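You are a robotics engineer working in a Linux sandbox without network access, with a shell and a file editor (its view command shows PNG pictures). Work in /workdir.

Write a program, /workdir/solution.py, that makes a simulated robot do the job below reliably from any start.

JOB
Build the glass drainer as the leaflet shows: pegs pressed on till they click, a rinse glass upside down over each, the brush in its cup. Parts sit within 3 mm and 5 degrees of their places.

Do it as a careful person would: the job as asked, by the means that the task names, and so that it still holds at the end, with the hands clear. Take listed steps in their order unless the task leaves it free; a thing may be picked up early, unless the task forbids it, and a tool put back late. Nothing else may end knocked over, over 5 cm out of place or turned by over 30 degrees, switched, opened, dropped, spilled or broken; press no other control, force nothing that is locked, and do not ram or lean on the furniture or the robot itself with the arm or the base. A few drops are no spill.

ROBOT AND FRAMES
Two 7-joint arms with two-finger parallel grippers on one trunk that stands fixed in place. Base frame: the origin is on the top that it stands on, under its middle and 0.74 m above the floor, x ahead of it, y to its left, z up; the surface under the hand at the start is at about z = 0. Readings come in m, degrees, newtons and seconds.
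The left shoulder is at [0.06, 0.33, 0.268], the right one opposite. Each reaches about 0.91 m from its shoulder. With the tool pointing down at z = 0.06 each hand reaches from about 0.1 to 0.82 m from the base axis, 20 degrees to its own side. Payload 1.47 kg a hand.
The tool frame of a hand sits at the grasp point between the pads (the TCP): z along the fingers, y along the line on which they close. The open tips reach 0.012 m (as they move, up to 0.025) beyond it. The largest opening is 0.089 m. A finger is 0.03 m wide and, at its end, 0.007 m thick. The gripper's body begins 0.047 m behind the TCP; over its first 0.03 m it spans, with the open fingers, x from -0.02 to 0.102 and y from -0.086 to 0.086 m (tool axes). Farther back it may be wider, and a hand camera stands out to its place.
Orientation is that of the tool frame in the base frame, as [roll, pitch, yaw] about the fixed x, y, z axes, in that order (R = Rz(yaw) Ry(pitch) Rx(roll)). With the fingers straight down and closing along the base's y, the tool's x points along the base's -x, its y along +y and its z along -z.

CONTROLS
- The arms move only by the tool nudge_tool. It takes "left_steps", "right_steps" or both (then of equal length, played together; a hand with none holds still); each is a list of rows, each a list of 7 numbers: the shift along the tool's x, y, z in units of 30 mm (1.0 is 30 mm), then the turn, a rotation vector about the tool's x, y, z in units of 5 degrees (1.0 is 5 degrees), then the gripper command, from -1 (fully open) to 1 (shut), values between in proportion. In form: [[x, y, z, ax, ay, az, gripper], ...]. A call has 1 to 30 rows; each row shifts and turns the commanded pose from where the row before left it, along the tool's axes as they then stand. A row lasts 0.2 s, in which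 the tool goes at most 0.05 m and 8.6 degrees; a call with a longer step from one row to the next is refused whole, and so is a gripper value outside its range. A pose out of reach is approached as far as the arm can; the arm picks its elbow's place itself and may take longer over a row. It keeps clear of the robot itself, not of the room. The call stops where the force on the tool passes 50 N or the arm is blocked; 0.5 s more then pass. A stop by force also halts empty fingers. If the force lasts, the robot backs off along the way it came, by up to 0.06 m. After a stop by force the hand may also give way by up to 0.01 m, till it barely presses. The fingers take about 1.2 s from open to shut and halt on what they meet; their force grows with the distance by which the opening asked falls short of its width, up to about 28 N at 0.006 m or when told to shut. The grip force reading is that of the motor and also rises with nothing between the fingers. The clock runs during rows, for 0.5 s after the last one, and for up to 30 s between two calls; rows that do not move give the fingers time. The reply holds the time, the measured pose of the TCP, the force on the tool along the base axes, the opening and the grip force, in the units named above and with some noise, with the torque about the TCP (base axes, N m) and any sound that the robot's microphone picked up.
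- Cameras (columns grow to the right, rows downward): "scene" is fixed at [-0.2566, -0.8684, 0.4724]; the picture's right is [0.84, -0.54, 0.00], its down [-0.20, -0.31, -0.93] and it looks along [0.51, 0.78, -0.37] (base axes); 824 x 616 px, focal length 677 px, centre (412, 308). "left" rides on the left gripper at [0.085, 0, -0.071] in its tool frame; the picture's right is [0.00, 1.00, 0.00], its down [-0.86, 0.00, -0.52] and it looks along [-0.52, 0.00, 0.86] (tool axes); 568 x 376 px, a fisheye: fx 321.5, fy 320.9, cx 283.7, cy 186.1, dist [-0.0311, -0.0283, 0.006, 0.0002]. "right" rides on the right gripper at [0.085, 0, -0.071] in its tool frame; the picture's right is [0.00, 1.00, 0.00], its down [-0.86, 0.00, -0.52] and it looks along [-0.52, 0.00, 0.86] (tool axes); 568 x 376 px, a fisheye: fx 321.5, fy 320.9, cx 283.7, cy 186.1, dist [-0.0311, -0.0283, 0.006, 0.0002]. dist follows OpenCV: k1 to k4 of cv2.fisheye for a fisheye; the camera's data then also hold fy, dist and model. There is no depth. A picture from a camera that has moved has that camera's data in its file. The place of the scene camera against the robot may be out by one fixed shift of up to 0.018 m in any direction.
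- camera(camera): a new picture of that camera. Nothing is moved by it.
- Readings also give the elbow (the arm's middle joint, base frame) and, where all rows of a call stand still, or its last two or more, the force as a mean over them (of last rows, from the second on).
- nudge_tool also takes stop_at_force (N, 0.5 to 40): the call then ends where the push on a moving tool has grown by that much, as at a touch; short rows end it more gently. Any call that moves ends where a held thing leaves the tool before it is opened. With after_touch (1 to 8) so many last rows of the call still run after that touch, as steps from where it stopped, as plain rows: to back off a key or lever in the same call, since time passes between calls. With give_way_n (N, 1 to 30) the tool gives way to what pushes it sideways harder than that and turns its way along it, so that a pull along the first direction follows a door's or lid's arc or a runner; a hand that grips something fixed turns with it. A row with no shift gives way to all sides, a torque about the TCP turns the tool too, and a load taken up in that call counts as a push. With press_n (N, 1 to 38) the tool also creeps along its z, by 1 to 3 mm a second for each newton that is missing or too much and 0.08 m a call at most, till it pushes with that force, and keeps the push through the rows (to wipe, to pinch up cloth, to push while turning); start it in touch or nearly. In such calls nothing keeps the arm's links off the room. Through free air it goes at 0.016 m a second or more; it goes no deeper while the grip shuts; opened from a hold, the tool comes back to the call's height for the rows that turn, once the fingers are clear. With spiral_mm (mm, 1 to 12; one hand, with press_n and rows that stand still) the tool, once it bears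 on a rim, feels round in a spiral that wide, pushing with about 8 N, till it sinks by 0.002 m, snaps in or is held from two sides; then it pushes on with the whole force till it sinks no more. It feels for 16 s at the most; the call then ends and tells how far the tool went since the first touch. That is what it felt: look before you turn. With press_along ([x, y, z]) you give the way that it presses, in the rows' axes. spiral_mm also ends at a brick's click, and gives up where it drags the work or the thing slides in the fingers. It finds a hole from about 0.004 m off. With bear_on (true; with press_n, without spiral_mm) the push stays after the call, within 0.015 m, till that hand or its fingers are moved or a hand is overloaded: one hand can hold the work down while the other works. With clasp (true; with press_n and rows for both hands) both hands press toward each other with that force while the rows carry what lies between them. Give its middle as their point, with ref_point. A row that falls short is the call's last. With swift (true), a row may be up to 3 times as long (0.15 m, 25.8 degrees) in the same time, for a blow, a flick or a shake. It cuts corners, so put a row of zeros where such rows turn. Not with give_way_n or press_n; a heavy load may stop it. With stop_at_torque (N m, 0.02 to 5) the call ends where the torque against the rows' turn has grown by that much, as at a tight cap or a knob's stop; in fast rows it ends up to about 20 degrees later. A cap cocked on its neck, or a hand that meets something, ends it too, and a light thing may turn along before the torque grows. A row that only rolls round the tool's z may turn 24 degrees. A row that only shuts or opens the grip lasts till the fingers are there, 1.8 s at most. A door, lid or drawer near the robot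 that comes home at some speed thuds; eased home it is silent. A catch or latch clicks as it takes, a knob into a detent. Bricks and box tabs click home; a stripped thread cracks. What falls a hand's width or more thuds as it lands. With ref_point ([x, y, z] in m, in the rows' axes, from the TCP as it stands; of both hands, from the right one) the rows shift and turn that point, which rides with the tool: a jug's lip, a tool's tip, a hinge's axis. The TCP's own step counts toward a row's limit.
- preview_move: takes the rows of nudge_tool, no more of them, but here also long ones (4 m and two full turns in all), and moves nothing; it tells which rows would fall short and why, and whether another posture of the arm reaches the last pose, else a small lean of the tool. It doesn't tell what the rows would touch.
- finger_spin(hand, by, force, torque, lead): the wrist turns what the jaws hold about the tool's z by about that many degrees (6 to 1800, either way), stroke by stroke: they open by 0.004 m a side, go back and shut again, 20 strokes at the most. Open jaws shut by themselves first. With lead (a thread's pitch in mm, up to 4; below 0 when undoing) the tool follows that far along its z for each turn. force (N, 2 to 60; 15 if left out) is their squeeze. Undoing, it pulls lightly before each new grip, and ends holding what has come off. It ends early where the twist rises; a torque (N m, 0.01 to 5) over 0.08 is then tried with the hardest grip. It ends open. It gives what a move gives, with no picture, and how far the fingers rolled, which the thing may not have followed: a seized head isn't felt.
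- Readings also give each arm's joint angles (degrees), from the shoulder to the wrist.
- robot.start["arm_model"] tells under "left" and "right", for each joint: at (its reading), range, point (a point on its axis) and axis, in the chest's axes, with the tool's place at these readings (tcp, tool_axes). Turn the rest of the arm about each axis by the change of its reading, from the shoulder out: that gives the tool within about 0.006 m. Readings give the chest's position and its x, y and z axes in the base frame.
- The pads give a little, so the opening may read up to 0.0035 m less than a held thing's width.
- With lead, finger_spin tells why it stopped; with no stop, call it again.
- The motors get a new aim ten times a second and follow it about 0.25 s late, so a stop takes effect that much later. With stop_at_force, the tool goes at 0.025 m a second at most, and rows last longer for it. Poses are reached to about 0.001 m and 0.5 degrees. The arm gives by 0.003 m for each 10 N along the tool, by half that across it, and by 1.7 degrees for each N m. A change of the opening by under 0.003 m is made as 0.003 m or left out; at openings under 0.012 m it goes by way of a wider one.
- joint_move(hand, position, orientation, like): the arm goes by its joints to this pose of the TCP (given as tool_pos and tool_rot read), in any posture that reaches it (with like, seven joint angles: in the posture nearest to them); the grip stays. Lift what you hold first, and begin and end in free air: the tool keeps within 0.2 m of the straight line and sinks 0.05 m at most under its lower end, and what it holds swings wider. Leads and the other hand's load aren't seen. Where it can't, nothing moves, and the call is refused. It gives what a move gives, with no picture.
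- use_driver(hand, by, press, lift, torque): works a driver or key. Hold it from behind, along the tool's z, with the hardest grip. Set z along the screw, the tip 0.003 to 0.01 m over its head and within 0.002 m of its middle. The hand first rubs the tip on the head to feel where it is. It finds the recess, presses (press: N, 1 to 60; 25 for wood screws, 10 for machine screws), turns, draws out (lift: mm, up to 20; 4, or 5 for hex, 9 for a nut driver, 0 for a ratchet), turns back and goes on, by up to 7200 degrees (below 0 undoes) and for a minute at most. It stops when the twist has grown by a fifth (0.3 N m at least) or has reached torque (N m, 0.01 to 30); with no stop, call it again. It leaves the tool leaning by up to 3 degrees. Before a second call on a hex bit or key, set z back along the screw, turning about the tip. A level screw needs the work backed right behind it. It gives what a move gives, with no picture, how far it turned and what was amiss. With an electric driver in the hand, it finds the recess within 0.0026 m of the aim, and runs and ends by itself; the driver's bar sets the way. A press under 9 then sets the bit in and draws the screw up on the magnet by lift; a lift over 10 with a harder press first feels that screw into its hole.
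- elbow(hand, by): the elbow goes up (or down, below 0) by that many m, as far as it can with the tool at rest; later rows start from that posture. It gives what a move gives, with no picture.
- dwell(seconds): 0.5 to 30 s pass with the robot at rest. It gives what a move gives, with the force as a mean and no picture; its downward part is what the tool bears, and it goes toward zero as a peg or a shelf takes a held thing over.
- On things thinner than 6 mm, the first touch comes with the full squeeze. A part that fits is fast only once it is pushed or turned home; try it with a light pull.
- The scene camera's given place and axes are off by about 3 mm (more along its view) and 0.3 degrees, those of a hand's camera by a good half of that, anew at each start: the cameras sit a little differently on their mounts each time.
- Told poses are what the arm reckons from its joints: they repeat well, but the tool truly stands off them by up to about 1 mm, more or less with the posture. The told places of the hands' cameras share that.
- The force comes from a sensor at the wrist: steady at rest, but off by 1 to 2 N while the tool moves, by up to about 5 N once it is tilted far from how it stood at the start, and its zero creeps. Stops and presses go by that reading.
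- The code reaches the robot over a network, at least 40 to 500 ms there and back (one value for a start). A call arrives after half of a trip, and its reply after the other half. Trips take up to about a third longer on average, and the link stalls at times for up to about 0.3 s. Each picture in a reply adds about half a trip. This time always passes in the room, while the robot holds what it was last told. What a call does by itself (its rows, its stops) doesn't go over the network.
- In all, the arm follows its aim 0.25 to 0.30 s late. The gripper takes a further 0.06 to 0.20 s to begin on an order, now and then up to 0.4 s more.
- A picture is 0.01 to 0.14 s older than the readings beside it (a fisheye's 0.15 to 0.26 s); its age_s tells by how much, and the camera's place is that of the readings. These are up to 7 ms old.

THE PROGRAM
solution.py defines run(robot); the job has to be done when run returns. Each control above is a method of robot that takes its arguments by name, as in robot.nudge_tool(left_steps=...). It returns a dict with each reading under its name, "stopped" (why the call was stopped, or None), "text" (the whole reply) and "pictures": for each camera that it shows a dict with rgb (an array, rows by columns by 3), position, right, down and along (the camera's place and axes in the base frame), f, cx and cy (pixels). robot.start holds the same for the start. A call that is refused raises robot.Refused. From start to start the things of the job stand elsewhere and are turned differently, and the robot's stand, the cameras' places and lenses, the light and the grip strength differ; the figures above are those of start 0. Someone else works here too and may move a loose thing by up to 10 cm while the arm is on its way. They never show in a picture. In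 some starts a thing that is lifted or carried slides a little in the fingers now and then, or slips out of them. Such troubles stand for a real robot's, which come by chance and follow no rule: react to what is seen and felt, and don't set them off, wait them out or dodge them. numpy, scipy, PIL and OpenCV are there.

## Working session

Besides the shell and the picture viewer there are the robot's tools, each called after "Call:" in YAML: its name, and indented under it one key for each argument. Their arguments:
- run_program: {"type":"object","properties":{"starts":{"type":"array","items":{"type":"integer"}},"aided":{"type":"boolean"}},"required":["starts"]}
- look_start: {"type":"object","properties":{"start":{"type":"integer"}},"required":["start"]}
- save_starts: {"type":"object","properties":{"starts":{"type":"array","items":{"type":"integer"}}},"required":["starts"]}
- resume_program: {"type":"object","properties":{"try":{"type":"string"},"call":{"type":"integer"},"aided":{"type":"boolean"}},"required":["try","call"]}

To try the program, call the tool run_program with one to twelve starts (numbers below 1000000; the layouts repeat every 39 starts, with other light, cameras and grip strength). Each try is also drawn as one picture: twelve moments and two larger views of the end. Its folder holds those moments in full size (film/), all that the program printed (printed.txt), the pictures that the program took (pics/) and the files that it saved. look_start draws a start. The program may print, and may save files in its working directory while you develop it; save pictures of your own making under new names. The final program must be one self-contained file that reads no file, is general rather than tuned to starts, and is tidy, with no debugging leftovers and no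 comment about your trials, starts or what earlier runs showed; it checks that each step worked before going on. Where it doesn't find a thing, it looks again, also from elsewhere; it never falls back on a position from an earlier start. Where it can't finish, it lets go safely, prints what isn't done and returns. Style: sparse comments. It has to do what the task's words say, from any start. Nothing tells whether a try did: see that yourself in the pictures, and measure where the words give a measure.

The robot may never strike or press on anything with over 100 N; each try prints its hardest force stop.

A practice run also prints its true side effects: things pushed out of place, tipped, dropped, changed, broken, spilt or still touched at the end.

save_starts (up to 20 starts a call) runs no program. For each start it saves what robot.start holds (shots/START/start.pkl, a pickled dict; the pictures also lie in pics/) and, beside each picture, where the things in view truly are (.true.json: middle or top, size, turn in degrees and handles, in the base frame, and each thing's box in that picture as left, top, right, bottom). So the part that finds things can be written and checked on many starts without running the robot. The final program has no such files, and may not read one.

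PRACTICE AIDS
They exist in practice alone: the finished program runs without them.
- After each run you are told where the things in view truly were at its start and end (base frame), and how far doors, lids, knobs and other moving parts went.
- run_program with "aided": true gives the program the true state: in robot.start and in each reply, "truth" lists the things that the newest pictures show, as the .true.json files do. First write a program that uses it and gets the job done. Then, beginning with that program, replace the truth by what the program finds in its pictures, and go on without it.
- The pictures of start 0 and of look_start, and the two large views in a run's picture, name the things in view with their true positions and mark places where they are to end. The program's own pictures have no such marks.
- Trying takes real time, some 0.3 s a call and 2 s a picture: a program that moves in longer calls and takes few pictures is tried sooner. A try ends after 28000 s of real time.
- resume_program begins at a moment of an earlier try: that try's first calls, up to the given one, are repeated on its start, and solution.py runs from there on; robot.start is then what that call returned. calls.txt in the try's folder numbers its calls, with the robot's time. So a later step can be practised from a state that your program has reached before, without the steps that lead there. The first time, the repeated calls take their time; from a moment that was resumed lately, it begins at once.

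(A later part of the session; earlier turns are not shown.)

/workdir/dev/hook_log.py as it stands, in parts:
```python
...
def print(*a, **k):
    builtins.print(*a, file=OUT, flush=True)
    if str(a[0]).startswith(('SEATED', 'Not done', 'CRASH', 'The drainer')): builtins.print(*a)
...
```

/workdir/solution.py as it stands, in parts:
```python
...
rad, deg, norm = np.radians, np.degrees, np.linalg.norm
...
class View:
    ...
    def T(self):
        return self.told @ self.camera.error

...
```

View /workdir/runs/031_start399/film/07_567s.png

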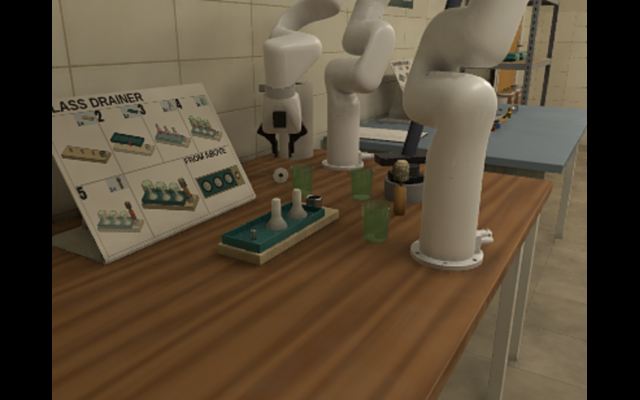

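```bash
cd /workdir && awk '$2>520 && $2<680' runs/031_start399/calls.txt | cut -c1-60 | tr '\n' ';'; echo; cat dev/build.sh; cat dev/summary.sh; ls dev; sed -n 1135,1320p solution.py
```

```text
250 522.1 s nudge_tool;251 523.2 s dwell;252 523.4 s camera;253 526.4 s nudge_tool;254 527.9 s nudge_tool;255 529.5 s nudge_tool;256 530.7 s joint_move;257 532.4 s joint_move;258 535.0 s joint_move;259 536.7 s joint_move;260 538.5 s joint_move;261 539.5 s joint_move;262 540.7 s dwell;263 540.9 s camera;264 542.2 s nudge_tool;265 544.0 s nudge_tool;266 545.8 s nudge_tool;267 547.8 s nudge_tool;268 549.1 s nudge_tool;269 550.6 s nudge_tool;270 551.9 s dwell;271 552.1 s camera;272 567.0 s nudge_tool;273 568.3 s joint_move;274 569.9 s joint_move;275 571.2 s joint_move;276 572.6 s joint_move;277 575.0 s joint_move;278 576.5 s joint_move;279 577.8 s joint_move;280 579.0 s joint_move;281 581.1 s joint_move;282 582.9 s joint_move;283 584.1 s dwell;284 584.2 s camera;285 587.2 s nudge_tool;286 588.4 s dwell;287 588.5 s camera;288 591.9 s nudge_tool;289 593.4 s nudge_tool;290 595.1 s nudge_tool;291 596.4 s nudge_tool;292 597.4 s nudge_tool;293 599.2 s joint_move;294 600.5 s joint_move;295 602.1 s joint_move;296 603.3 s dwell;297 603.5 s camera;298 635.0 s nudge_tool;299 636.9 s nudge_tool;300 638.3 s joint_move;301 639.6 s joint_move;302 641.0 s joint_move;303 642.2 s dwell;304 642.4 s camera;305 645.3 s nudge_tool;306 646.5 s dwell;307 646.7 s camera;308 649.8 s nudge_tool;309 651.3 s nudge_tool;310 653.6 s nudge_tool;311 655.8 s joint_move;312 657.3 s joint_move;313 658.7 s joint_move;314 660.0 s joint_move;315 661.8 s joint_move;316 663.6 s joint_move;317 664.8 s joint_move;318 666.0 s dwell;319 666.1 s camera;320 669.0 s nudge_tool;321 670.8 s nudge_tool;322 672.7 s nudge_tool;323 674.9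 s nudge_tool;324 676.2 s nudge_tool;325 677.7 s nudge_tool;326 678.9 s dwell;327 679.1 s camera;
#!/bin/bash
# usage: dev/build.sh [hook ...]
cd /workdir; cat src/*.py > solution.py; for h in "$@"; do cat dev/hook_$h.py >> solution.py; done; python3 -m py_compile solution.py && wc -l solution.py
#!/bin/bash
# usage: summary.sh runprefix
cd /workdir
for r in runs/$1*; do echo "$r: $(grep -h '^SEATED' $r/dev.txt) | $(grep -h '^MISHAP' $r/dev.txt | sed 's/MISHAP //; s/the //g' | sort | uniq -c | awk '{$1=$1};1' | tr '\n' ';')"; done
bias.py
bias2.py
brush.py
build.sh
bundle.py
caps.py
cover.py
data.py
det.py
fake.py
fill.py
fk0.py
fl.py
geo.py
hook_drop.py
hook_grip.py
hook_log.py
hook_slip.py
hook_slippan.py
hook_x.py
inpan.py
insp.py
k.py
layouts.py
measure.py
mini.py
mont.py
offline.py
pan.py
pans.py
reloc.py
res.pkl
resid.py
resid2.py
resid3.py
sheet.py
show.sh
single.py
summary.sh
t1.py
t2.py
t3.py
t38.py
t38b.py
t38c.py
t38d.py
t39.py
t4.py
t40.py
t41.py
t42.py
t43.py
t5.py
top.py
wall.py
# ---------------------------------------------------------------- moving the arms

FOLDED = rad([[0, -40, 0, 40, 0, 80, 0], [0, -15, 0, 60, 0, 75, 0], [0, -20, 0, 95, 0, 110, 0]])
COMPASS = unit(np.array([way for way in itertools.product((-1, 0, 1), (-1, 0, 1), (0, 1)) if any(way)]))


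class Mishap(Exception):
    pass


class Hold:
    """A part in the fingers: the tool's pose in the part's frame, and the width held."""

    def __init__(self, thing, G, width):
        self.thing, self.G, self.width, self.bumped = thing, G, width, False


class Body:
    def __init__(self, robot):
        self.robot, self.reply = robot, robot.start
        self.asked = dict.fromkeys(HANDS, FULL_OPENING)
        self.holds, self.exits = dict.fromkeys(HANDS), dict.fromkeys(HANDS)
        self.aims = {hand: self.joints(hand) for hand in HANDS}
        self.snaps, self.loss = 0, None
        self.cameras = {hand: Camera(robot.start["pictures"][hand]) for hand in HANDS}
        self.world = World(np.concatenate([self.balls(hand) for hand in HANDS]))
        self.rng = np.random.default_rng(0)

    def pose(self, hand):
        axes = Rotation.from_euler("xyz", self.reply[f"{hand}_tool_rot"], degrees=True)
        return pose(self.reply[f"{hand}_tool_pos"], axes.as_matrix())

    def joints(self, hand):
        return from_reading(hand, self.reply[f"{hand}_joint angles"])

    def opening(self, hand):
        return self.reply[f"{hand}_gripper_width"]

    def load(self, hand):
        hold = self.holds[hand]
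        return load_balls(hold.thing.kind, hold.G) if hold else np.zeros((0, 4))

    def balls(self, hand, q=None):
        q = self.joints(hand)[None] if q is None else q
        return body_balls(hand, q, np.concatenate([hand_balls(self.opening(hand)), self.load(hand)])).reshape(-1, 4)

    def space(self, hand, alone=False):
        neighbour = None if alone else self.balls(other(hand))
        return Space(self.world, hand, self.opening(hand), self.load(hand), neighbour=neighbour)

    def command(self, control, **arguments):
        """Calls a control, counts the clicks heard and checks the holds; returns why it stopped short, if it did."""
        try:
            self.reply = control(**arguments)
        except self.robot.Refused:
            return "refused"
        self.snaps += any("snap" in row or "click" in row for row in self.reply["text"].splitlines() if "heard" in row)
        for hand, hold in self.holds.items():
            if hold and self.opening(hand) < hold.width - 0.009:
                self.holds[hand], self.loss = None, self.pose(hand)[:3, 3]
                raise Mishap(f"the {hold.thing.kind} slipped from the {hand} hand")
        return self.reply["stopped"]

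    def fail(self, hand, what):
        self.world.refused.append((hand, self.aims[hand]))
        self.rest()
        raise Mishap(f"the {hand} arm {what}")

    def nudge(self, hand, steps, **options):
        grip = float(np.clip(1 - 2 * self.asked[hand] / FULL_OPENING, -1, 1))
        rows = [[*map(float, S[:3, 3] / 0.03), *map(float, deg(rotvec(S)) / 5), grip] for S in steps]
        return self.command(self.robot.nudge_tool, **{f"{hand}_steps": rows}, **options)

    def fingers(self, hand, opening):
        if opening != self.asked[hand]:
            self.asked[hand] = opening
            self.nudge(hand, [np.eye(4)])

    def rest(self, seconds=0.5):
        self.command(self.robot.dwell, seconds=seconds)

    def slide(self, hand, *goals, pace=0.025, **options):
        """Straight moves of the tool; returns why they stopped short, if they did."""
        poses = [self.pose(hand)]
        for goal in goals:
            distance, angle = gap(poses[-1], goal)
            count = int(np.clip(np.ceil(max(distance / pace, angle / 6)), 1, 30 // len(goals)))
            poses += [between(poses[-1], goal, (i + 1) / count) for i in range(count)]
        return self.nudge(hand, [inv(a) @ b for a, b in zip(poses, poses[1:])], **options)

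    def move(self, hand, *goals, **options):
        if self.slide(hand, *goals, **options) or gap(self.pose(hand), goals[-1])[0] > 0.008:
            self.fail(hand, "stopped short")

    def withdraw(self, hand):
        """Takes the hand back out to where it came in from."""
        if self.exits[hand] is not None:
            self.move(hand, between(self.pose(hand), self.exits[hand], 0.15), self.exits[hand])
            self.exits[hand] = None

    def ease_out(self, hand):
        """Shifts a tool that has too little room to swing, without turning it."""
        space, q, T = self.space(hand), self.joints(hand), self.pose(hand)
        least, best = space.room(q[None])[0], None
        if least > 0.018:
            return
        at, clear, score = np.tile(q, (len(COMPASS), 1)), np.ones(len(COMPASS), bool), least
        for distance in np.arange(0.015, 0.16, 0.015):
            goals = pose(distance * COMPASS) @ T
            at, reached = follow(hand, at, goals)
            room = space.room(at)
            clear &= reached & within_limits(at, 4) & (room > least - 0.002)
            scores = np.where(clear, np.minimum(room, 0.035) - 0.05 * distance, -1)
            if scores.max() > score:
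                score, best = scores.max(), goals[scores.argmax()]
        if best is not None:
            self.slide(hand, best, stop_at_force=8)

    def swing_to(self, hand, q):
        """A short move by the joints, or else by the tool along the same way; returns whether it got there."""
        T = tool_pose(hand, q)
        angles = Rotation.from_matrix(T[:3, :3]).as_euler("xyz", degrees=True)
        stopped = self.command(self.robot.joint_move, hand=hand, position=T[:3, 3].tolist(),
                               orientation=angles.tolist(), like=to_reading(hand, q).tolist())
        if stopped == "refused":
            stopped = self.slide(hand, *tool_pose(hand, np.linspace(self.joints(hand), q, 4)[1:]))
        return not stopped and norm(self.balls(hand) - self.balls(hand, q[None]), axis=1).max() < 0.05

    def walk(self, hand, path):
        for goal in path:
            for q in legs(self.joints(hand), goal):
                before = self.joints(hand)
                if not self.swing_to(hand, q):
                    self.swing_to(hand, before)
                    self.fail(hand, "did not get where it was sent")

    def route(self, hand, goal, alone=False):
        return route(self.space(hand, alone), self.joints(hand), goal, self.rng)

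    def clear(self, hand, postures, room):
        return ball_gaps(self.balls(hand, np.array(postures)), self.balls(other(hand))).min() > room

    def travel(self, hand, goal, *then):
        """Goes to a posture through free air; the other arm gives way, also for the postures that follow."""
        self.aims[hand] = (goal, *then)[-1]
        self.ease_out(hand)
        path = self.route(hand, goal, alone=True)
        if path:
            lines = [line(a, b)[::3] for a, b in zip([self.joints(hand), *path], path)]
            swept = np.concatenate([*lines, [goal, *then]])
            if not self.clear(hand, swept, 0.04):
                if not self.holds[other(hand)]:
                    self.park(other(hand), self.balls(hand, swept), self.balls(hand, np.array([goal, *then])))
                path = self.route(hand, goal) if self.clear(hand, [goal], 0.01) else None
        if not path:
            self.fail(hand, "finds no free way")
        self.walk(hand, path)

    def park(self, hand, swept, needed):
        """Folds an arm away from the balls that the other arm will sweep and needs."""
        self.ease_out(hand)
        now = self.joints(hand)
        q = np.array([(j, *shape[1:6], now[6]) for shape in FOLDED for j in rad(np.arange(-160, 161, 10))])
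        room = self.space(hand).room(q)
        balls = self.balls(hand, q).reshape(len(q), -1, 4)[:, 3:-22]
        apart = np.array([(ball_gaps(b, swept).min(), ball_gaps(b, needed).min()) for b in balls])
        cost = 0.25 * effort(q, now) + 30 * np.maximum(0, 0.05 - room)
        cost += (4 * np.maximum(0, 0.2 - apart) + 100 * np.maximum(0, 0.055 - apart)) @ (0.5, 1)
        for i in np.argsort(cost):
            path = room[i] > TRAVEL_ROOM and untried(self.world, hand, q[i:i + 1])[0] and self.route(hand, q[i])
            if path:
                self.aims[hand] = q[i]
                return self.walk(hand, path)

    def picture(self, hand):
        self.rest()
        return self.robot.camera(camera=hand)["pictures"][hand]

    def view(self, hand, picture, mask_load=True):
        links = link_poses(hand, self.joints(hand)[None])
        balls = [link_balls(hand, links)[0], self.balls(other(hand)), FIXTURE_BALLS]
        balls += [move_balls(links[:, 6], self.load(hand) + (0, 0, 0, 0.003))[0]] * mask_load
        return View(self.cameras[hand], picture, self.opening(hand), np.concatenate(balls))


# ---------------------------------------------------------------- fitting shapes to pictures
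```

```bash
cd /workdir/dev && cat > glasserr.py <<'E'
import numpy as np
R={
74:((.396,.17),-135,[(.462,.235),(.362,.136),(.413,.186)]),
75:((.396,.241),-135,[(.461,.306),(.411,.256),(.362,.207)]),
76:((.396,.241),-135,[(.462,.306),(.411,.256),(.363,.208)]),
77:((.325,.241),-135,[(.341,.255),(.39,.305),(.293,.207)]),
78:((.26,-.2),-90,[(.26,-.248),(.26,-.178),(.26,-.108)]),
79:((.361,.205),-135,[(.377,.22),(.327,.171),(.426,.27)]),
80:((.396,.241),-135,[(.461,.306),(.362,.206),(.412,.256)]),
81:((.36,.276),-135,[(.376,.292),(.326,.242),(.426,.341)]),
86:((.361,.134),-135,[(.377,.149),(.425,.199),(.326,.101)]),
97:((.255,.17),-135,[(.269,.185),(.32,.234),(.221,.136)]),
98:((.396,.17),-135,[(.362,.136),(.461,.235),(.411,.185)]),
105:((.26,.3),-90,[(.261,.253),(.26,.322),(.261,.392)]),
394:((.396,.241),-135,[(.46,.306),(.362,.208),(.412,.257)]),
395:((.396,.17),-135,[(.462,.236),(.413,.185),(.363,.136)]),
396:((.396,-.24),-45,[(.331,-.176),(.381,-.224),(.431,-.274)]),
397:((.254,.17),-135,[(.321,.235),(.27,.185),(.221,.136)]),
399:((.325,.17),-135,[(.341,.185),(.292,.136),(.39,.236)]),
400:((.325,.099),-135,[(.292,.065),(.39,.165),(.343,.116)]),
401:((.396,.241),-135,[(.412,.256),(.363,.206),(.461,.306)]),
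402:((.396,.241),-135,[(.412,.255),(.462,.305),(.362,.206)]),
403:((.325,.17),-135,[(.39,.235),(.341,.184),(.291,.136)]),
404:((.396,.24),-135,[(.412,.257),(.363,.208),(.461,.306)]),
405:((.396,.241),-135,[(.363,.206),(.412,.257),(.462,.305)]),
406:((.254,.17),-135,[(.319,.234),(.268,.186),(.219,.136)]),
}
E=[]
for s,(b,yaw,gs) in R.items():
    c,sn=np.cos(np.radians(yaw)),np.sin(np.radians(yaw)); M=np.array([[c,-sn],[sn,c]])
    b0=M@(np.round(M.T@np.array(b)/.01)*.01)
    row=[]
    for x in (-.092,-.022,.048):
        q=b0+M@[x,0]; e=min((np.array(g)-q for g in gs),key=np.linalg.norm)*1000; row.append(e)
    E.append(row); print(s,np.round((b0-b)*1000,1),np.round(row,1).tolist(),np.round(np.linalg.norm(row,axis=1),1))
E=np.array(E); print('mean',E.mean((0,1)),'std',E.std((0,1)),'per seat',E.mean(0),E.std(0)); print(np.sort(np.linalg.norm(E,axis=2).ravel()).round(1))
E
python3 glasserr.py; sed -n 343,422p ../solution.py; cat hook_log.py
```

```text
74 [-0.  -0.3] [[1.0, 0.2], [1.5, 0.7], [-0.0, 0.2]] [1.  1.6 0.2]
75 [-0.  -0.6] [[-0.0, 0.5], [-0.5, 0.0], [-0.0, 0.5]] [0.5 0.5 0.5]
76 [-0.  -0.6] [[1.0, 0.5], [-0.5, 0.0], [1.0, 1.5]] [1.1 0.5 1.8]
77 [ 0.3 -0.6] [[-0.3, -0.5], [0.2, -1.0], [1.7, 0.5]] [0.6 1.  1.8]
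78 [0. 0.] [[0.0, -0.0], [0.0, 0.0], [0.0, 0.0]] [0. 0. 0.]
79 [-0.4  0.1] [[0.3, -0.1], [0.8, -0.6], [0.3, -0.1]] [0.3 1.  0.3]
80 [-0.  -0.6] [[-0.0, 0.5], [0.5, 0.0], [-0.0, -0.5]] [0.5 0.5 0.5]
81 [ 0.6 -0.2] [[0.3, 0.2], [-0.2, 0.7], [-0.7, 0.2]] [0.4 0.7 0.7]
86 [-0.4  0.4] [[-0.7, -0.4], [0.8, -0.9], [-0.7, 0.6]] [0.8 1.2 0.9]
97 [-0.4 -0.3] [[0.4, -0.8], [-1.1, -0.3], [0.4, 0.2]] [0.9 1.1 0.4]
98 [-0.  -0.3] [[-0.0, 0.2], [-0.5, -0.3], [-0.0, 0.2]] [0.2 0.6 0.2]
105 [0. 0.] [[1.0, 0.0], [0.0, 0.0], [1.0, 1.0]] [1.  0.  1.4]
394 [-0.  -0.6] [[-1.0, 0.5], [0.5, 1.0], [-0.0, 1.5]] [1.2 1.1 1.5]
395 [-0.  -0.3] [[1.0, 1.2], [1.5, -0.3], [1.0, 0.2]] [1.6 1.5 1. ]
396 [-0.  -0.4] [[0.1, -0.6], [0.6, 0.9], [1.1, 0.4]] [0.6 1.  1.1]
397 [ 0.6 -0.3] [[1.4, 0.2], [-0.1, -0.3], [0.4, 0.2]] [1.4 0.3 0.4]
399 [ 0.3 -0.3] [[-0.3, 1.2], [0.2, -0.3], [0.7, 0.2]] [1.3 0.3 0.7]
400 [ 0.3 -0. ] [[-0.3, 1.0], [2.2, 1.4], [0.7, -0.1]] [1.  2.6 0.7]
401 [-0.  -0.6] [[-0.0, 0.5], [0.5, 0.0], [1.0, -0.5]] [0.5 0.5 1.1]
402 [-0.  -0.6] [[1.0, -0.5], [0.5, -1.0], [-0.0, -0.5]] [1.1 1.1 0.5]
403 [ 0.3 -0.3] [[-0.3, 0.2], [0.2, -1.3], [-0.3, 0.2]] [0.4 1.3 0.4]
404 [-0.   0.4] [[-0.0, 0.5], [0.5, 1.0], [1.0, 1.5]] [0.5 1.1 1.8]
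405 [-0.  -0.6] [[1.0, -0.5], [0.5, 1.0], [1.0, -0.5]] [1.1 1.1 1.1]
406 [ 0.6 -0.3] [[-0.6, -0.8], [-2.1, 0.7], [-1.6, 0.2]] [1.  2.2 1.6]
mean [0.24265016 0.17806962] std [0.73864303 0.63487702] per seat [[0.18919903 0.15260672]
 [0.22876127 0.06695851]
 [0.30999017 0.31464363]] [[0.6266674  0.56898397]
 [0.85241302 0.72087453]
 [0.71405602 0.57806326]]
[0.  0.  0.  0.  0.2 0.2 0.2 0.3 0.3 0.3 0.3 0.4 0.4 0.4 0.4 0.4 0.5 0.5
 0.5 0.5 0.5 0.5 0.5 0.5 0.5 0.5 0.5 0.6 0.6 0.6 0.7 0.7 0.7 0.7 0.8 0.9
 0.9 1.  1.  1.  1.  1.  1.  1.  1.  1.1 1.1 1.1 1.1 1.1 1.1 1.1 1.1 1.1
 1.1 1.1 1.2 1.2 1.3 1.3 1.4 1.4 1.5 1.5 1.6 1.6 1.6 1.8 1.8 1.8 2.2 2.6]
# ---------------------------------------------------------------- grips

FULL_OPENING = 0.089


def tip_reach(opening):
    """How far the fingertips stand beyond the TCP."""
    return np.sqrt(0.055 ** 2 - (opening / 2 - 0.009) ** 2) - 0.030


class Grip:
    """The tool's pose in a part's frame, the width held, the opening to come with and a cost."""

    def __init__(self, tips, width, opening, cost):
        self.T = tips @ pose(-tip_reach(width) * Z)
        self.width, self.opening, self.cost = width, opening, cost


def end_grips(at, facing, width, opening, tilts):
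    """Grips along a round part's axis; a tilt above 0 lifts the hand camera."""
    return [Grip(pose(at * Z) @ facing @ turn(1, -t), width, opening, abs(t) / 20) for t in tilts]


def side_grips(kind, tilt, at, height, width, opening, tilts, cost=0.0, rolls=(0,)):
    """Grips across a lying part, the fingers' lowest corner at this height over the bench."""
    T = resting(kind, tilt)
    x, _, axis = apply(T, at * Z)
    found = []
    for t, roll, yaw in itertools.product(tilts, rolls, (0, 180)):
        z = height + 0.0145 * abs(np.sin(rad(t))) + (opening / 2 + 0.006) * abs(np.sin(rad(roll)))
        place = x - 0.004 * np.sin(rad(t)), (axis - z) * np.tan(rad(roll)), z
        tips = pose(place) @ turn(0, roll) @ turn(1, t) @ turn(2, yaw) @ DOWN
        found.append(Grip(inv(T) @ tips, width, opening, cost + abs(t) / 60))
    return found


def long_grips(length, depth, offsets, opening, cost):
    """Grips from end to end of a lying part, the fingertips this deep below its axis."""
    return [Grip(pose([depth, y, length / 2]) @ turn(1, 90) @ turn(2, yaw), length, opening, cost)
            for y in offsets for yaw in (90, -90)]


def pan_grips():
    found = []
    for t, yaw in itertools.product((0, 15, -15, 30, -30), (0, 180)):
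        lift = 0.0145 * abs(np.sin(rad(t)))
        facing = turn(2, yaw) @ DOWN @ turn(1, -t)
        places = [(x, 0.002) for x in (0, -0.03, 0.03)] + [(x, 0.009) for x in (0, -0.03, 0.03, -0.06, 0.06) if not t]
        for x, z in places:
            cost = abs(t) / 15 + abs(x) * 40 + (z - 0.002) * 400
            found.append(Grip(pose([x, 0, z + lift]) @ facing, 0.084, FULL_OPENING, cost))
    return found


GRIPS = {
    ("pan", 0): pan_grips(),
    ("peg", 0): end_grips(0.026, DOWN, 0.017, 0.045, (0,)) + end_grips(0.032, DOWN, 0.017, 0.045, (15, -15, 25)),
    ("peg", 102.5): side_grips("peg", 102.5, 0.042, 0.0015, 0.017, 0.04, (35, 25, 15, 0, -15, 45, 55))
                    + side_grips("peg", 102.5, 0.04, 0.0005, 0.017, 0.03, (0, 15, -15), 2.5, (14, -14))
                    + side_grips("peg", 102.5, 0.002, 0.008, 0.04, 0.054, (0, 20, -20), 4, (0, 16, -16))
                    + [grip for at, cost in ((0.002, 4.5), (-0.007, 5.5), (0.011, 5.5))
                       for grip in side_grips("peg", 102.5, at, 0.015, 0.04, 0.05, (0,), cost)]
                    + long_grips(0.056, 0.005, (0, 0.011, -0.011), 0.068, 6)
                    + long_grips(0.056, 0.002, (0, 0.011, -0.011), 0.066, 7),
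    ("glass", 0): end_grips(0.048, DOWN, 0.056, 0.08, (0,)) + end_grips(0.053, DOWN, 0.056, 0.08, (15, -15, 30, -30)),
    ("glass", 180): end_grips(0.028, np.eye(4), 0.05, 0.074, (0,))
                    + end_grips(0.023, np.eye(4), 0.05, 0.074, (15, -15, 25, -25)),
    ("glass", 86): side_grips("glass", 86, 0.056, 0.014, 0.056, 0.08, (0, 20, -20, 40, -40))
                   + side_grips("glass", 86, 0.02, 0.012, 0.051, 0.068, (0, 20, -20, 40, -40), 4)
                   + side_grips("glass", 86, 0.05, 0.021, 0.055, 0.067, (0,), 5)
                   + long_grips(0.072, 0.012, (0.013, -0.013), 0.086, 6),
    ("brush", 0): end_grips(0.088, DOWN, 0.032, 0.06, (0,))
                  + end_grips(0.092, DOWN, 0.032, 0.06, (15, -15, 30, -30, 45)),
    ("brush", 88): side_grips("brush", 88, 0.04, 0.003, 0.026, 0.05, (0, 20, -20))
                   + side_grips("brush", 88, 0.09, 0.004, 0.032, 0.05, (0, 20, -20), 4)
                   + side_grips("brush", 88, 0.045, 0.009, 0.026, 0.035, (0,), 5)
                   + side_grips("brush", 88, 0.095, 0.011, 0.032, 0.041, (0,), 5),
}




# ---- dev only: logging
import pickle, time, traceback, sys, builtins
OUT = open('dev.txt', 'w')
def print(*a, **k):
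    builtins.print(*a, file=OUT, flush=True)
    if str(a[0]).startswith(('SEATED', 'Not done', 'CRASH', 'The drainer')): builtins.print(*a)
LOG = []
VERBOSE = 1
class Spy:
    def __init__(s, r):
        s.r, s.start, s.Refused, s.n, s.last = r, r.start, r.Refused, 0, r.start
        if not all(h in r.start.get('pictures', {}) for h in HANDS): s.start = {**r.start, 'pictures': {h: r.camera(camera=h)['pictures'][h] for h in HANDS}}
    def __getattr__(s, name):
        def call(**kw):
            s.n += 1; t = time.time()
            try: out = getattr(s.r, name)(**kw)
            except s.Refused as e:
                s.n -= 1
                print(f'#{s.n} REFUSED', e, {k: np.round(v, 3).tolist() if k != 'hand' else v for k, v in kw.items() if 'steps' not in k}, [s.last.get(h + '_joint angles') for h in HANDS]); raise
            s.last = out if name != 'camera' else {**s.last, **out}
            if name == 'joint_move':
                h = kw['hand']; q = from_reading(h, [kw['like'], out[h + '_joint angles']]); e = link_poses(h, q)[:, 3, :3, 3]
                if norm(e[0] - e[1]) > .03 or abs(q[0] - q[1]).max() > rad(15): print(f'#{s.n} POSTURE OFF', round(norm(e[0] - e[1]), 3), deg(q).round().tolist())
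            if name not in ('camera', 'dwell') and (VERBOSE > 1 or VERBOSE and (out['stopped'] or 'heard' in out['text'] or 'press_n' in kw or 'short' in out['text'])):
                h = kw.get('hand') or ('left' if 'left_steps' in kw else 'right')
                opt = {k: v for k, v in kw.items() if k not in ('left_steps', 'right_steps', 'hand', 'position', 'orientation', 'like', 'press_along')}
                txt = [l for l in out['text'].split('\n') if not l.startswith(('left_', 'right_', 'time', 'chest')) and 'joints allow' not in l]
                txt = [l.split(';')[0].replace('the force on the tool changed by as much as was asked', 'touch') for l in txt]
                fr = sys._getframe(1); who = []
                while fr and len(who) < 8: who.append(fr.f_code.co_name); fr = fr.f_back
                who = [w for w in who if w not in ('nudge', 'slide', 'move', 'walk', 'work', 'run', 'advance', 'command', 'wrapped')][:2]
                print(f"#{s.n} t{out['time']:.0f} {name[:5]} {h[0]} {'<'.join(who)} {opt or ''} p{out[h+'_tool_pos']} F{out[h+'_wrist_force']} w{out[h+'_gripper_width']}", ' '.join(txt)[:300])
            return out
        return call
KIND={'drip pan':'pan','rinse glass':'glass','glass brush':'brush','drying peg':'peg','drainer base':'base','glass drainer leaflet':'leaflet'}
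def stack(k=7):
    fr = sys._getframe(2); who = []
    while fr and len(who) < k: who.append(fr.f_code.co_name); fr = fr.f_back
    return [w for w in who if not w.startswith(('w_', 'wrapped'))]
_view = Body.view
def w_view(self, hand, picture, mask_load=True):
    v = _view(self, hand, picture, mask_load)
    if mask_load:
        LOG.append(dict(n=self.robot.n, hand=hand, reply={k: x for k, x in self.reply.items() if k.startswith(HANDS)}, truth=self.robot.last.get('truth'), who=stack(),
            holds={h: x and (x.thing.kind, x.G, x.width) for h, x in self.holds.items()}, things=[(t.kind, t.T, t.seat) for t in self.world.things],
            cams={h: (c.error, list(c.tones)) for h, c in self.cameras.items()}))
    return v
Body.view = w_view
def err(body, t, frame=None):
    c = [o for o in body.robot.last.get('truth') or [] if KIND.get(o['name']) == t.kind]
    if not c: return ''
    o = min(c, key=lambda o: norm(o['centre'] - t.middle)); d = t.middle - o['centre']
    if frame is not None: d = d @ frame[:3, :3]
    s = 'err%s' % (d * 1000).round(1).tolist()
    if t.kind in ('base', 'pan'): s += ' %.1fdeg' % ((heading(t.T[:3, 0]) - o['yaw'] + 90) % 180 - 90)
    else: s += ' tilt %.0f/%.0f' % (lean(t.T), o['tilt'])
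    return s
def around(cls, name, after=None, before=None):
    f = getattr(cls, name)
    def wrapped(self, *a, **k):
        x = before and before(self, *a, **k)
        try: r = f(self, *a, **k)
        except Mishap:
            if after: after(self, x, None, *a, **k)
            raise
        if after: after(self, x, r, *a, **k)
        return r
    setattr(cls, name, wrapped)
def mm(A, B): return '%s %.1fdeg' % (((inv(A) @ B)[:3, 3] * 1000).round(1).tolist(), gap(A, B)[1])
def listing(b): return ' '.join('%s%s%s' % (t.kind[:2], '' if t.rest == RESTS[t.kind][0] else int(t.rest), str(t.middle[:2].round(3).tolist()).replace(' ', '')) for t in b.world.things if t.seat is None)
around(Sight, 'begin', lambda s, x, r: print('surveyed', len(LOG), listing(s.body), 'missing', s.world.missing(), [err(s.body, t, t.T) for t in s.world.all('base')]))
around(Sight, 'search', lambda s, x, r, *a: print(f'#{s.body.robot.n} searched', len(LOG) - x, listing(s.body), 'missing', s.world.missing()), lambda s, *a: len(LOG))
around(Sight, 'study', lambda s, x, r, p: print(f'#{s.body.robot.n} searched study', [(t.kind, t.middle.round(3).tolist(), t.propped, err(s.body, t)) for t in s.world.things if t.seat is None and norm(t.middle - p.middle) < .06]))
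around(Sight, 'confirm', lambda s, x, r, h, t: print(f'  #{s.body.robot.n} confirm', t.kind, 'ev %.2f' % s.finder.evidences.get(t, 9), 'moved %.1f %.1fdeg' % (gap(x, t.T)[0] * 1000, gap(x, t.T)[1]), err(s.body, t)), lambda s, h, t: t.T)
def w_hold(s, x, v, h):
    hold = s.body.holds[h]
    if hold:
        t = Thing(hold.thing.kind, s.body.pose(h) @ inv(hold.G)); t0 = Thing(t.kind, s.body.pose(h) @ inv(x))
        print(f'  #{s.body.robot.n} hold', t.kind, 'moved', mm(pose(apply(inv(x), MIDDLE[t.kind] * Z)), pose(apply(inv(hold.G), MIDDLE[t.kind] * Z), (inv(hold.G) @ x)[:3, :3])), err(s.body, t), 'was', err(s.body, t0))
around(Sight, 'check_hold', w_hold, lambda s, h: s.body.holds[h].G)
def truth_of(body, t):
    c = [o for o in body.robot.last.get('truth') or [] if KIND.get(o['name']) == t.kind]
    return min(c, key=lambda o: norm(o['centre'] - t.middle)) if c else None
def w_base(s, x, r, v):
    if x is not None and s.world.all('base'):
        B = s.world.base
        print(f'  #{s.body.robot.n} base moved', mm(x, B.T), 'match', np.round(agreement([v], s.world.assembly, s.world.things) or -1, 2), err(s.body, B, B.T))
around(Sight, 'check_base', w_base, lambda s, *a: s.world.base.T)
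def w_parts(s, views):
    w = s.world; B = w.base; out = []
    for t in w.assembly:
        if t.kind == 'glass':
            T = t.T; fit([Group([t], play=ON_BENCH / 2)], views, w.things); d = (t.T - T)[:3, 3] @ B.T[:3, :3]; t.T = T
            o, p = truth_of(s.body, t), truth_of(s.body, Thing('peg', B.T @ SEATS['peg'][t.seat]))
            out.append('g%d %s' % (t.seat, (d[:2] * 1000).round(1).tolist()) + (' true %s' % (((np.array(o['centre']) - p['centre']) @ B.T[:3, :3])[:2] * 1000).round(1).tolist() if o and p else ''))
    print(f'  #{s.body.robot.n} inspect match %.2f' % agreement(views, w.assembly, w.things), err(s.body, B, B.T), *out)
    return list(w.assembly)
around(Sight, 'check_parts', lambda s, x, r, v: [print('MISHAP unseated', t.kind, t in s.world.things) for t in x if t not in s.world.assembly], w_parts)
around(Finder, 'relocate', lambda s, x, r, v, t: print('MISHAP relocated', mm(x, t[0].T)), lambda s, v, t: t[0].T)
around(Body, 'ease_out', lambda s, x, r, h: gap(x[0], s.pose(h))[0] > .003 and print(f'  #{s.robot.n} eased', h, ((s.pose(h) - x[0])[:3, 3] * 1000).round(), '%.3f -> %.3f' % (x[1], s.space(h).room(s.joints(h)[None])[0])), lambda s, h: (s.pose(h), s.space(h).room(s.joints(h)[None])[0]))
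around(Job, 'lower', lambda s, x, r, h, T: print('  lowered', round(s.height(h, T) * 1000, 1)))
around(Job, 'insert', lambda s, x, r, h, T, **k: print('  inserted', r, round(s.height(h, T) * 1000, 1)))
around(Job, 'clasp', lambda s, x, r, h, t, *a: print(f'  #{s.body.robot.n} t{s.body.reply["time"]:.0f} clasp', t.kind, s.body.opening(h), s.body.pose(h)[:3, 3].round(3)))
def w_mishap(self, text):
    Exception.__init__(self, text); print('MISHAP', text)
Mishap.__init__ = w_mishap
def dump_world(w, name):
    im = np.dstack([(w.clutter_gap == 0) * 255, np.clip(w.wood, 0, 2) * 60 + (w.wood > 0) * 80, (w.room_depth > 0) * 80 + w.covered * 170]).astype(np.uint8)
    cv2.imwrite(name, cv2.resize(im[::-1], None, fx=2, fy=2, interpolation=0))
def w_advance(self, *a):
    b = self.body
    small = {k: (v.astype(np.float16) if getattr(v, 'dtype', None) == np.float64 and v.shape == CELLS.shape[:2] else v) for k, v in vars(self.world).items() if k in ('wood', 'clear', 'looks', 'known', 'stood')}
    pickle.dump(dict(world=small, things=[vars(t) for t in self.world.things], asked=b.asked, cams={h: (c.error, c.tones) for h, c in b.cameras.items()}), open(f'state_{b.robot.n}.pkl', 'wb'))
    print(f'== #{b.robot.n} t{b.reply["time"]:.0f} advance', a)
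around(Job, 'advance', None, w_advance)
around(Planner, 'choose', lambda s, x, w, *a: w and print('  way', w.hand, w.thing.kind, w.thing.middle.round(3), 'tilt %.0f' % lean(w.pick.T @ DOWN), 'second' if w.second else 'stop %s' % w.stop[1][:2, 3].round(2) if w.stop else '', 'cost %.1f' % w.cost))
def restore(job, name):
    d = pickle.load(open('/workdir/runs/' + name, 'rb')); job.body.asked = d['asked']
    vars(job.world).update({k: v.astype(float) if v.dtype == np.float16 else v for k, v in d['world'].items()})
    def make(v): t = Thing(v['kind'], v['T']); vars(t).update(v); return t
    job.world.things = [make(v) for v in d['things']]; job.world.update()
    for h, c in job.body.cameras.items(): c.error, c.tones = d['cams'][h]
    job.sight.begin = lambda: None
def run(robot):
    job = Job(Spy(robot)); t = time.time()
    try: MAIN(job)
    except Exception: print('CRASH', traceback.format_exc()[-1200:])
    print('SEATED', sum(t.seat is not None for t in job.world.things), 'calls', job.body.robot.n, 'pictures', len(LOG), 'wall %.0f cpu %.0f' % (time.time() - t, time.process_time()))
    pickle.dump(LOG, open('log.pkl', 'wb')); dump_world(job.world, 'world.png')
MAIN = Job.work
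```

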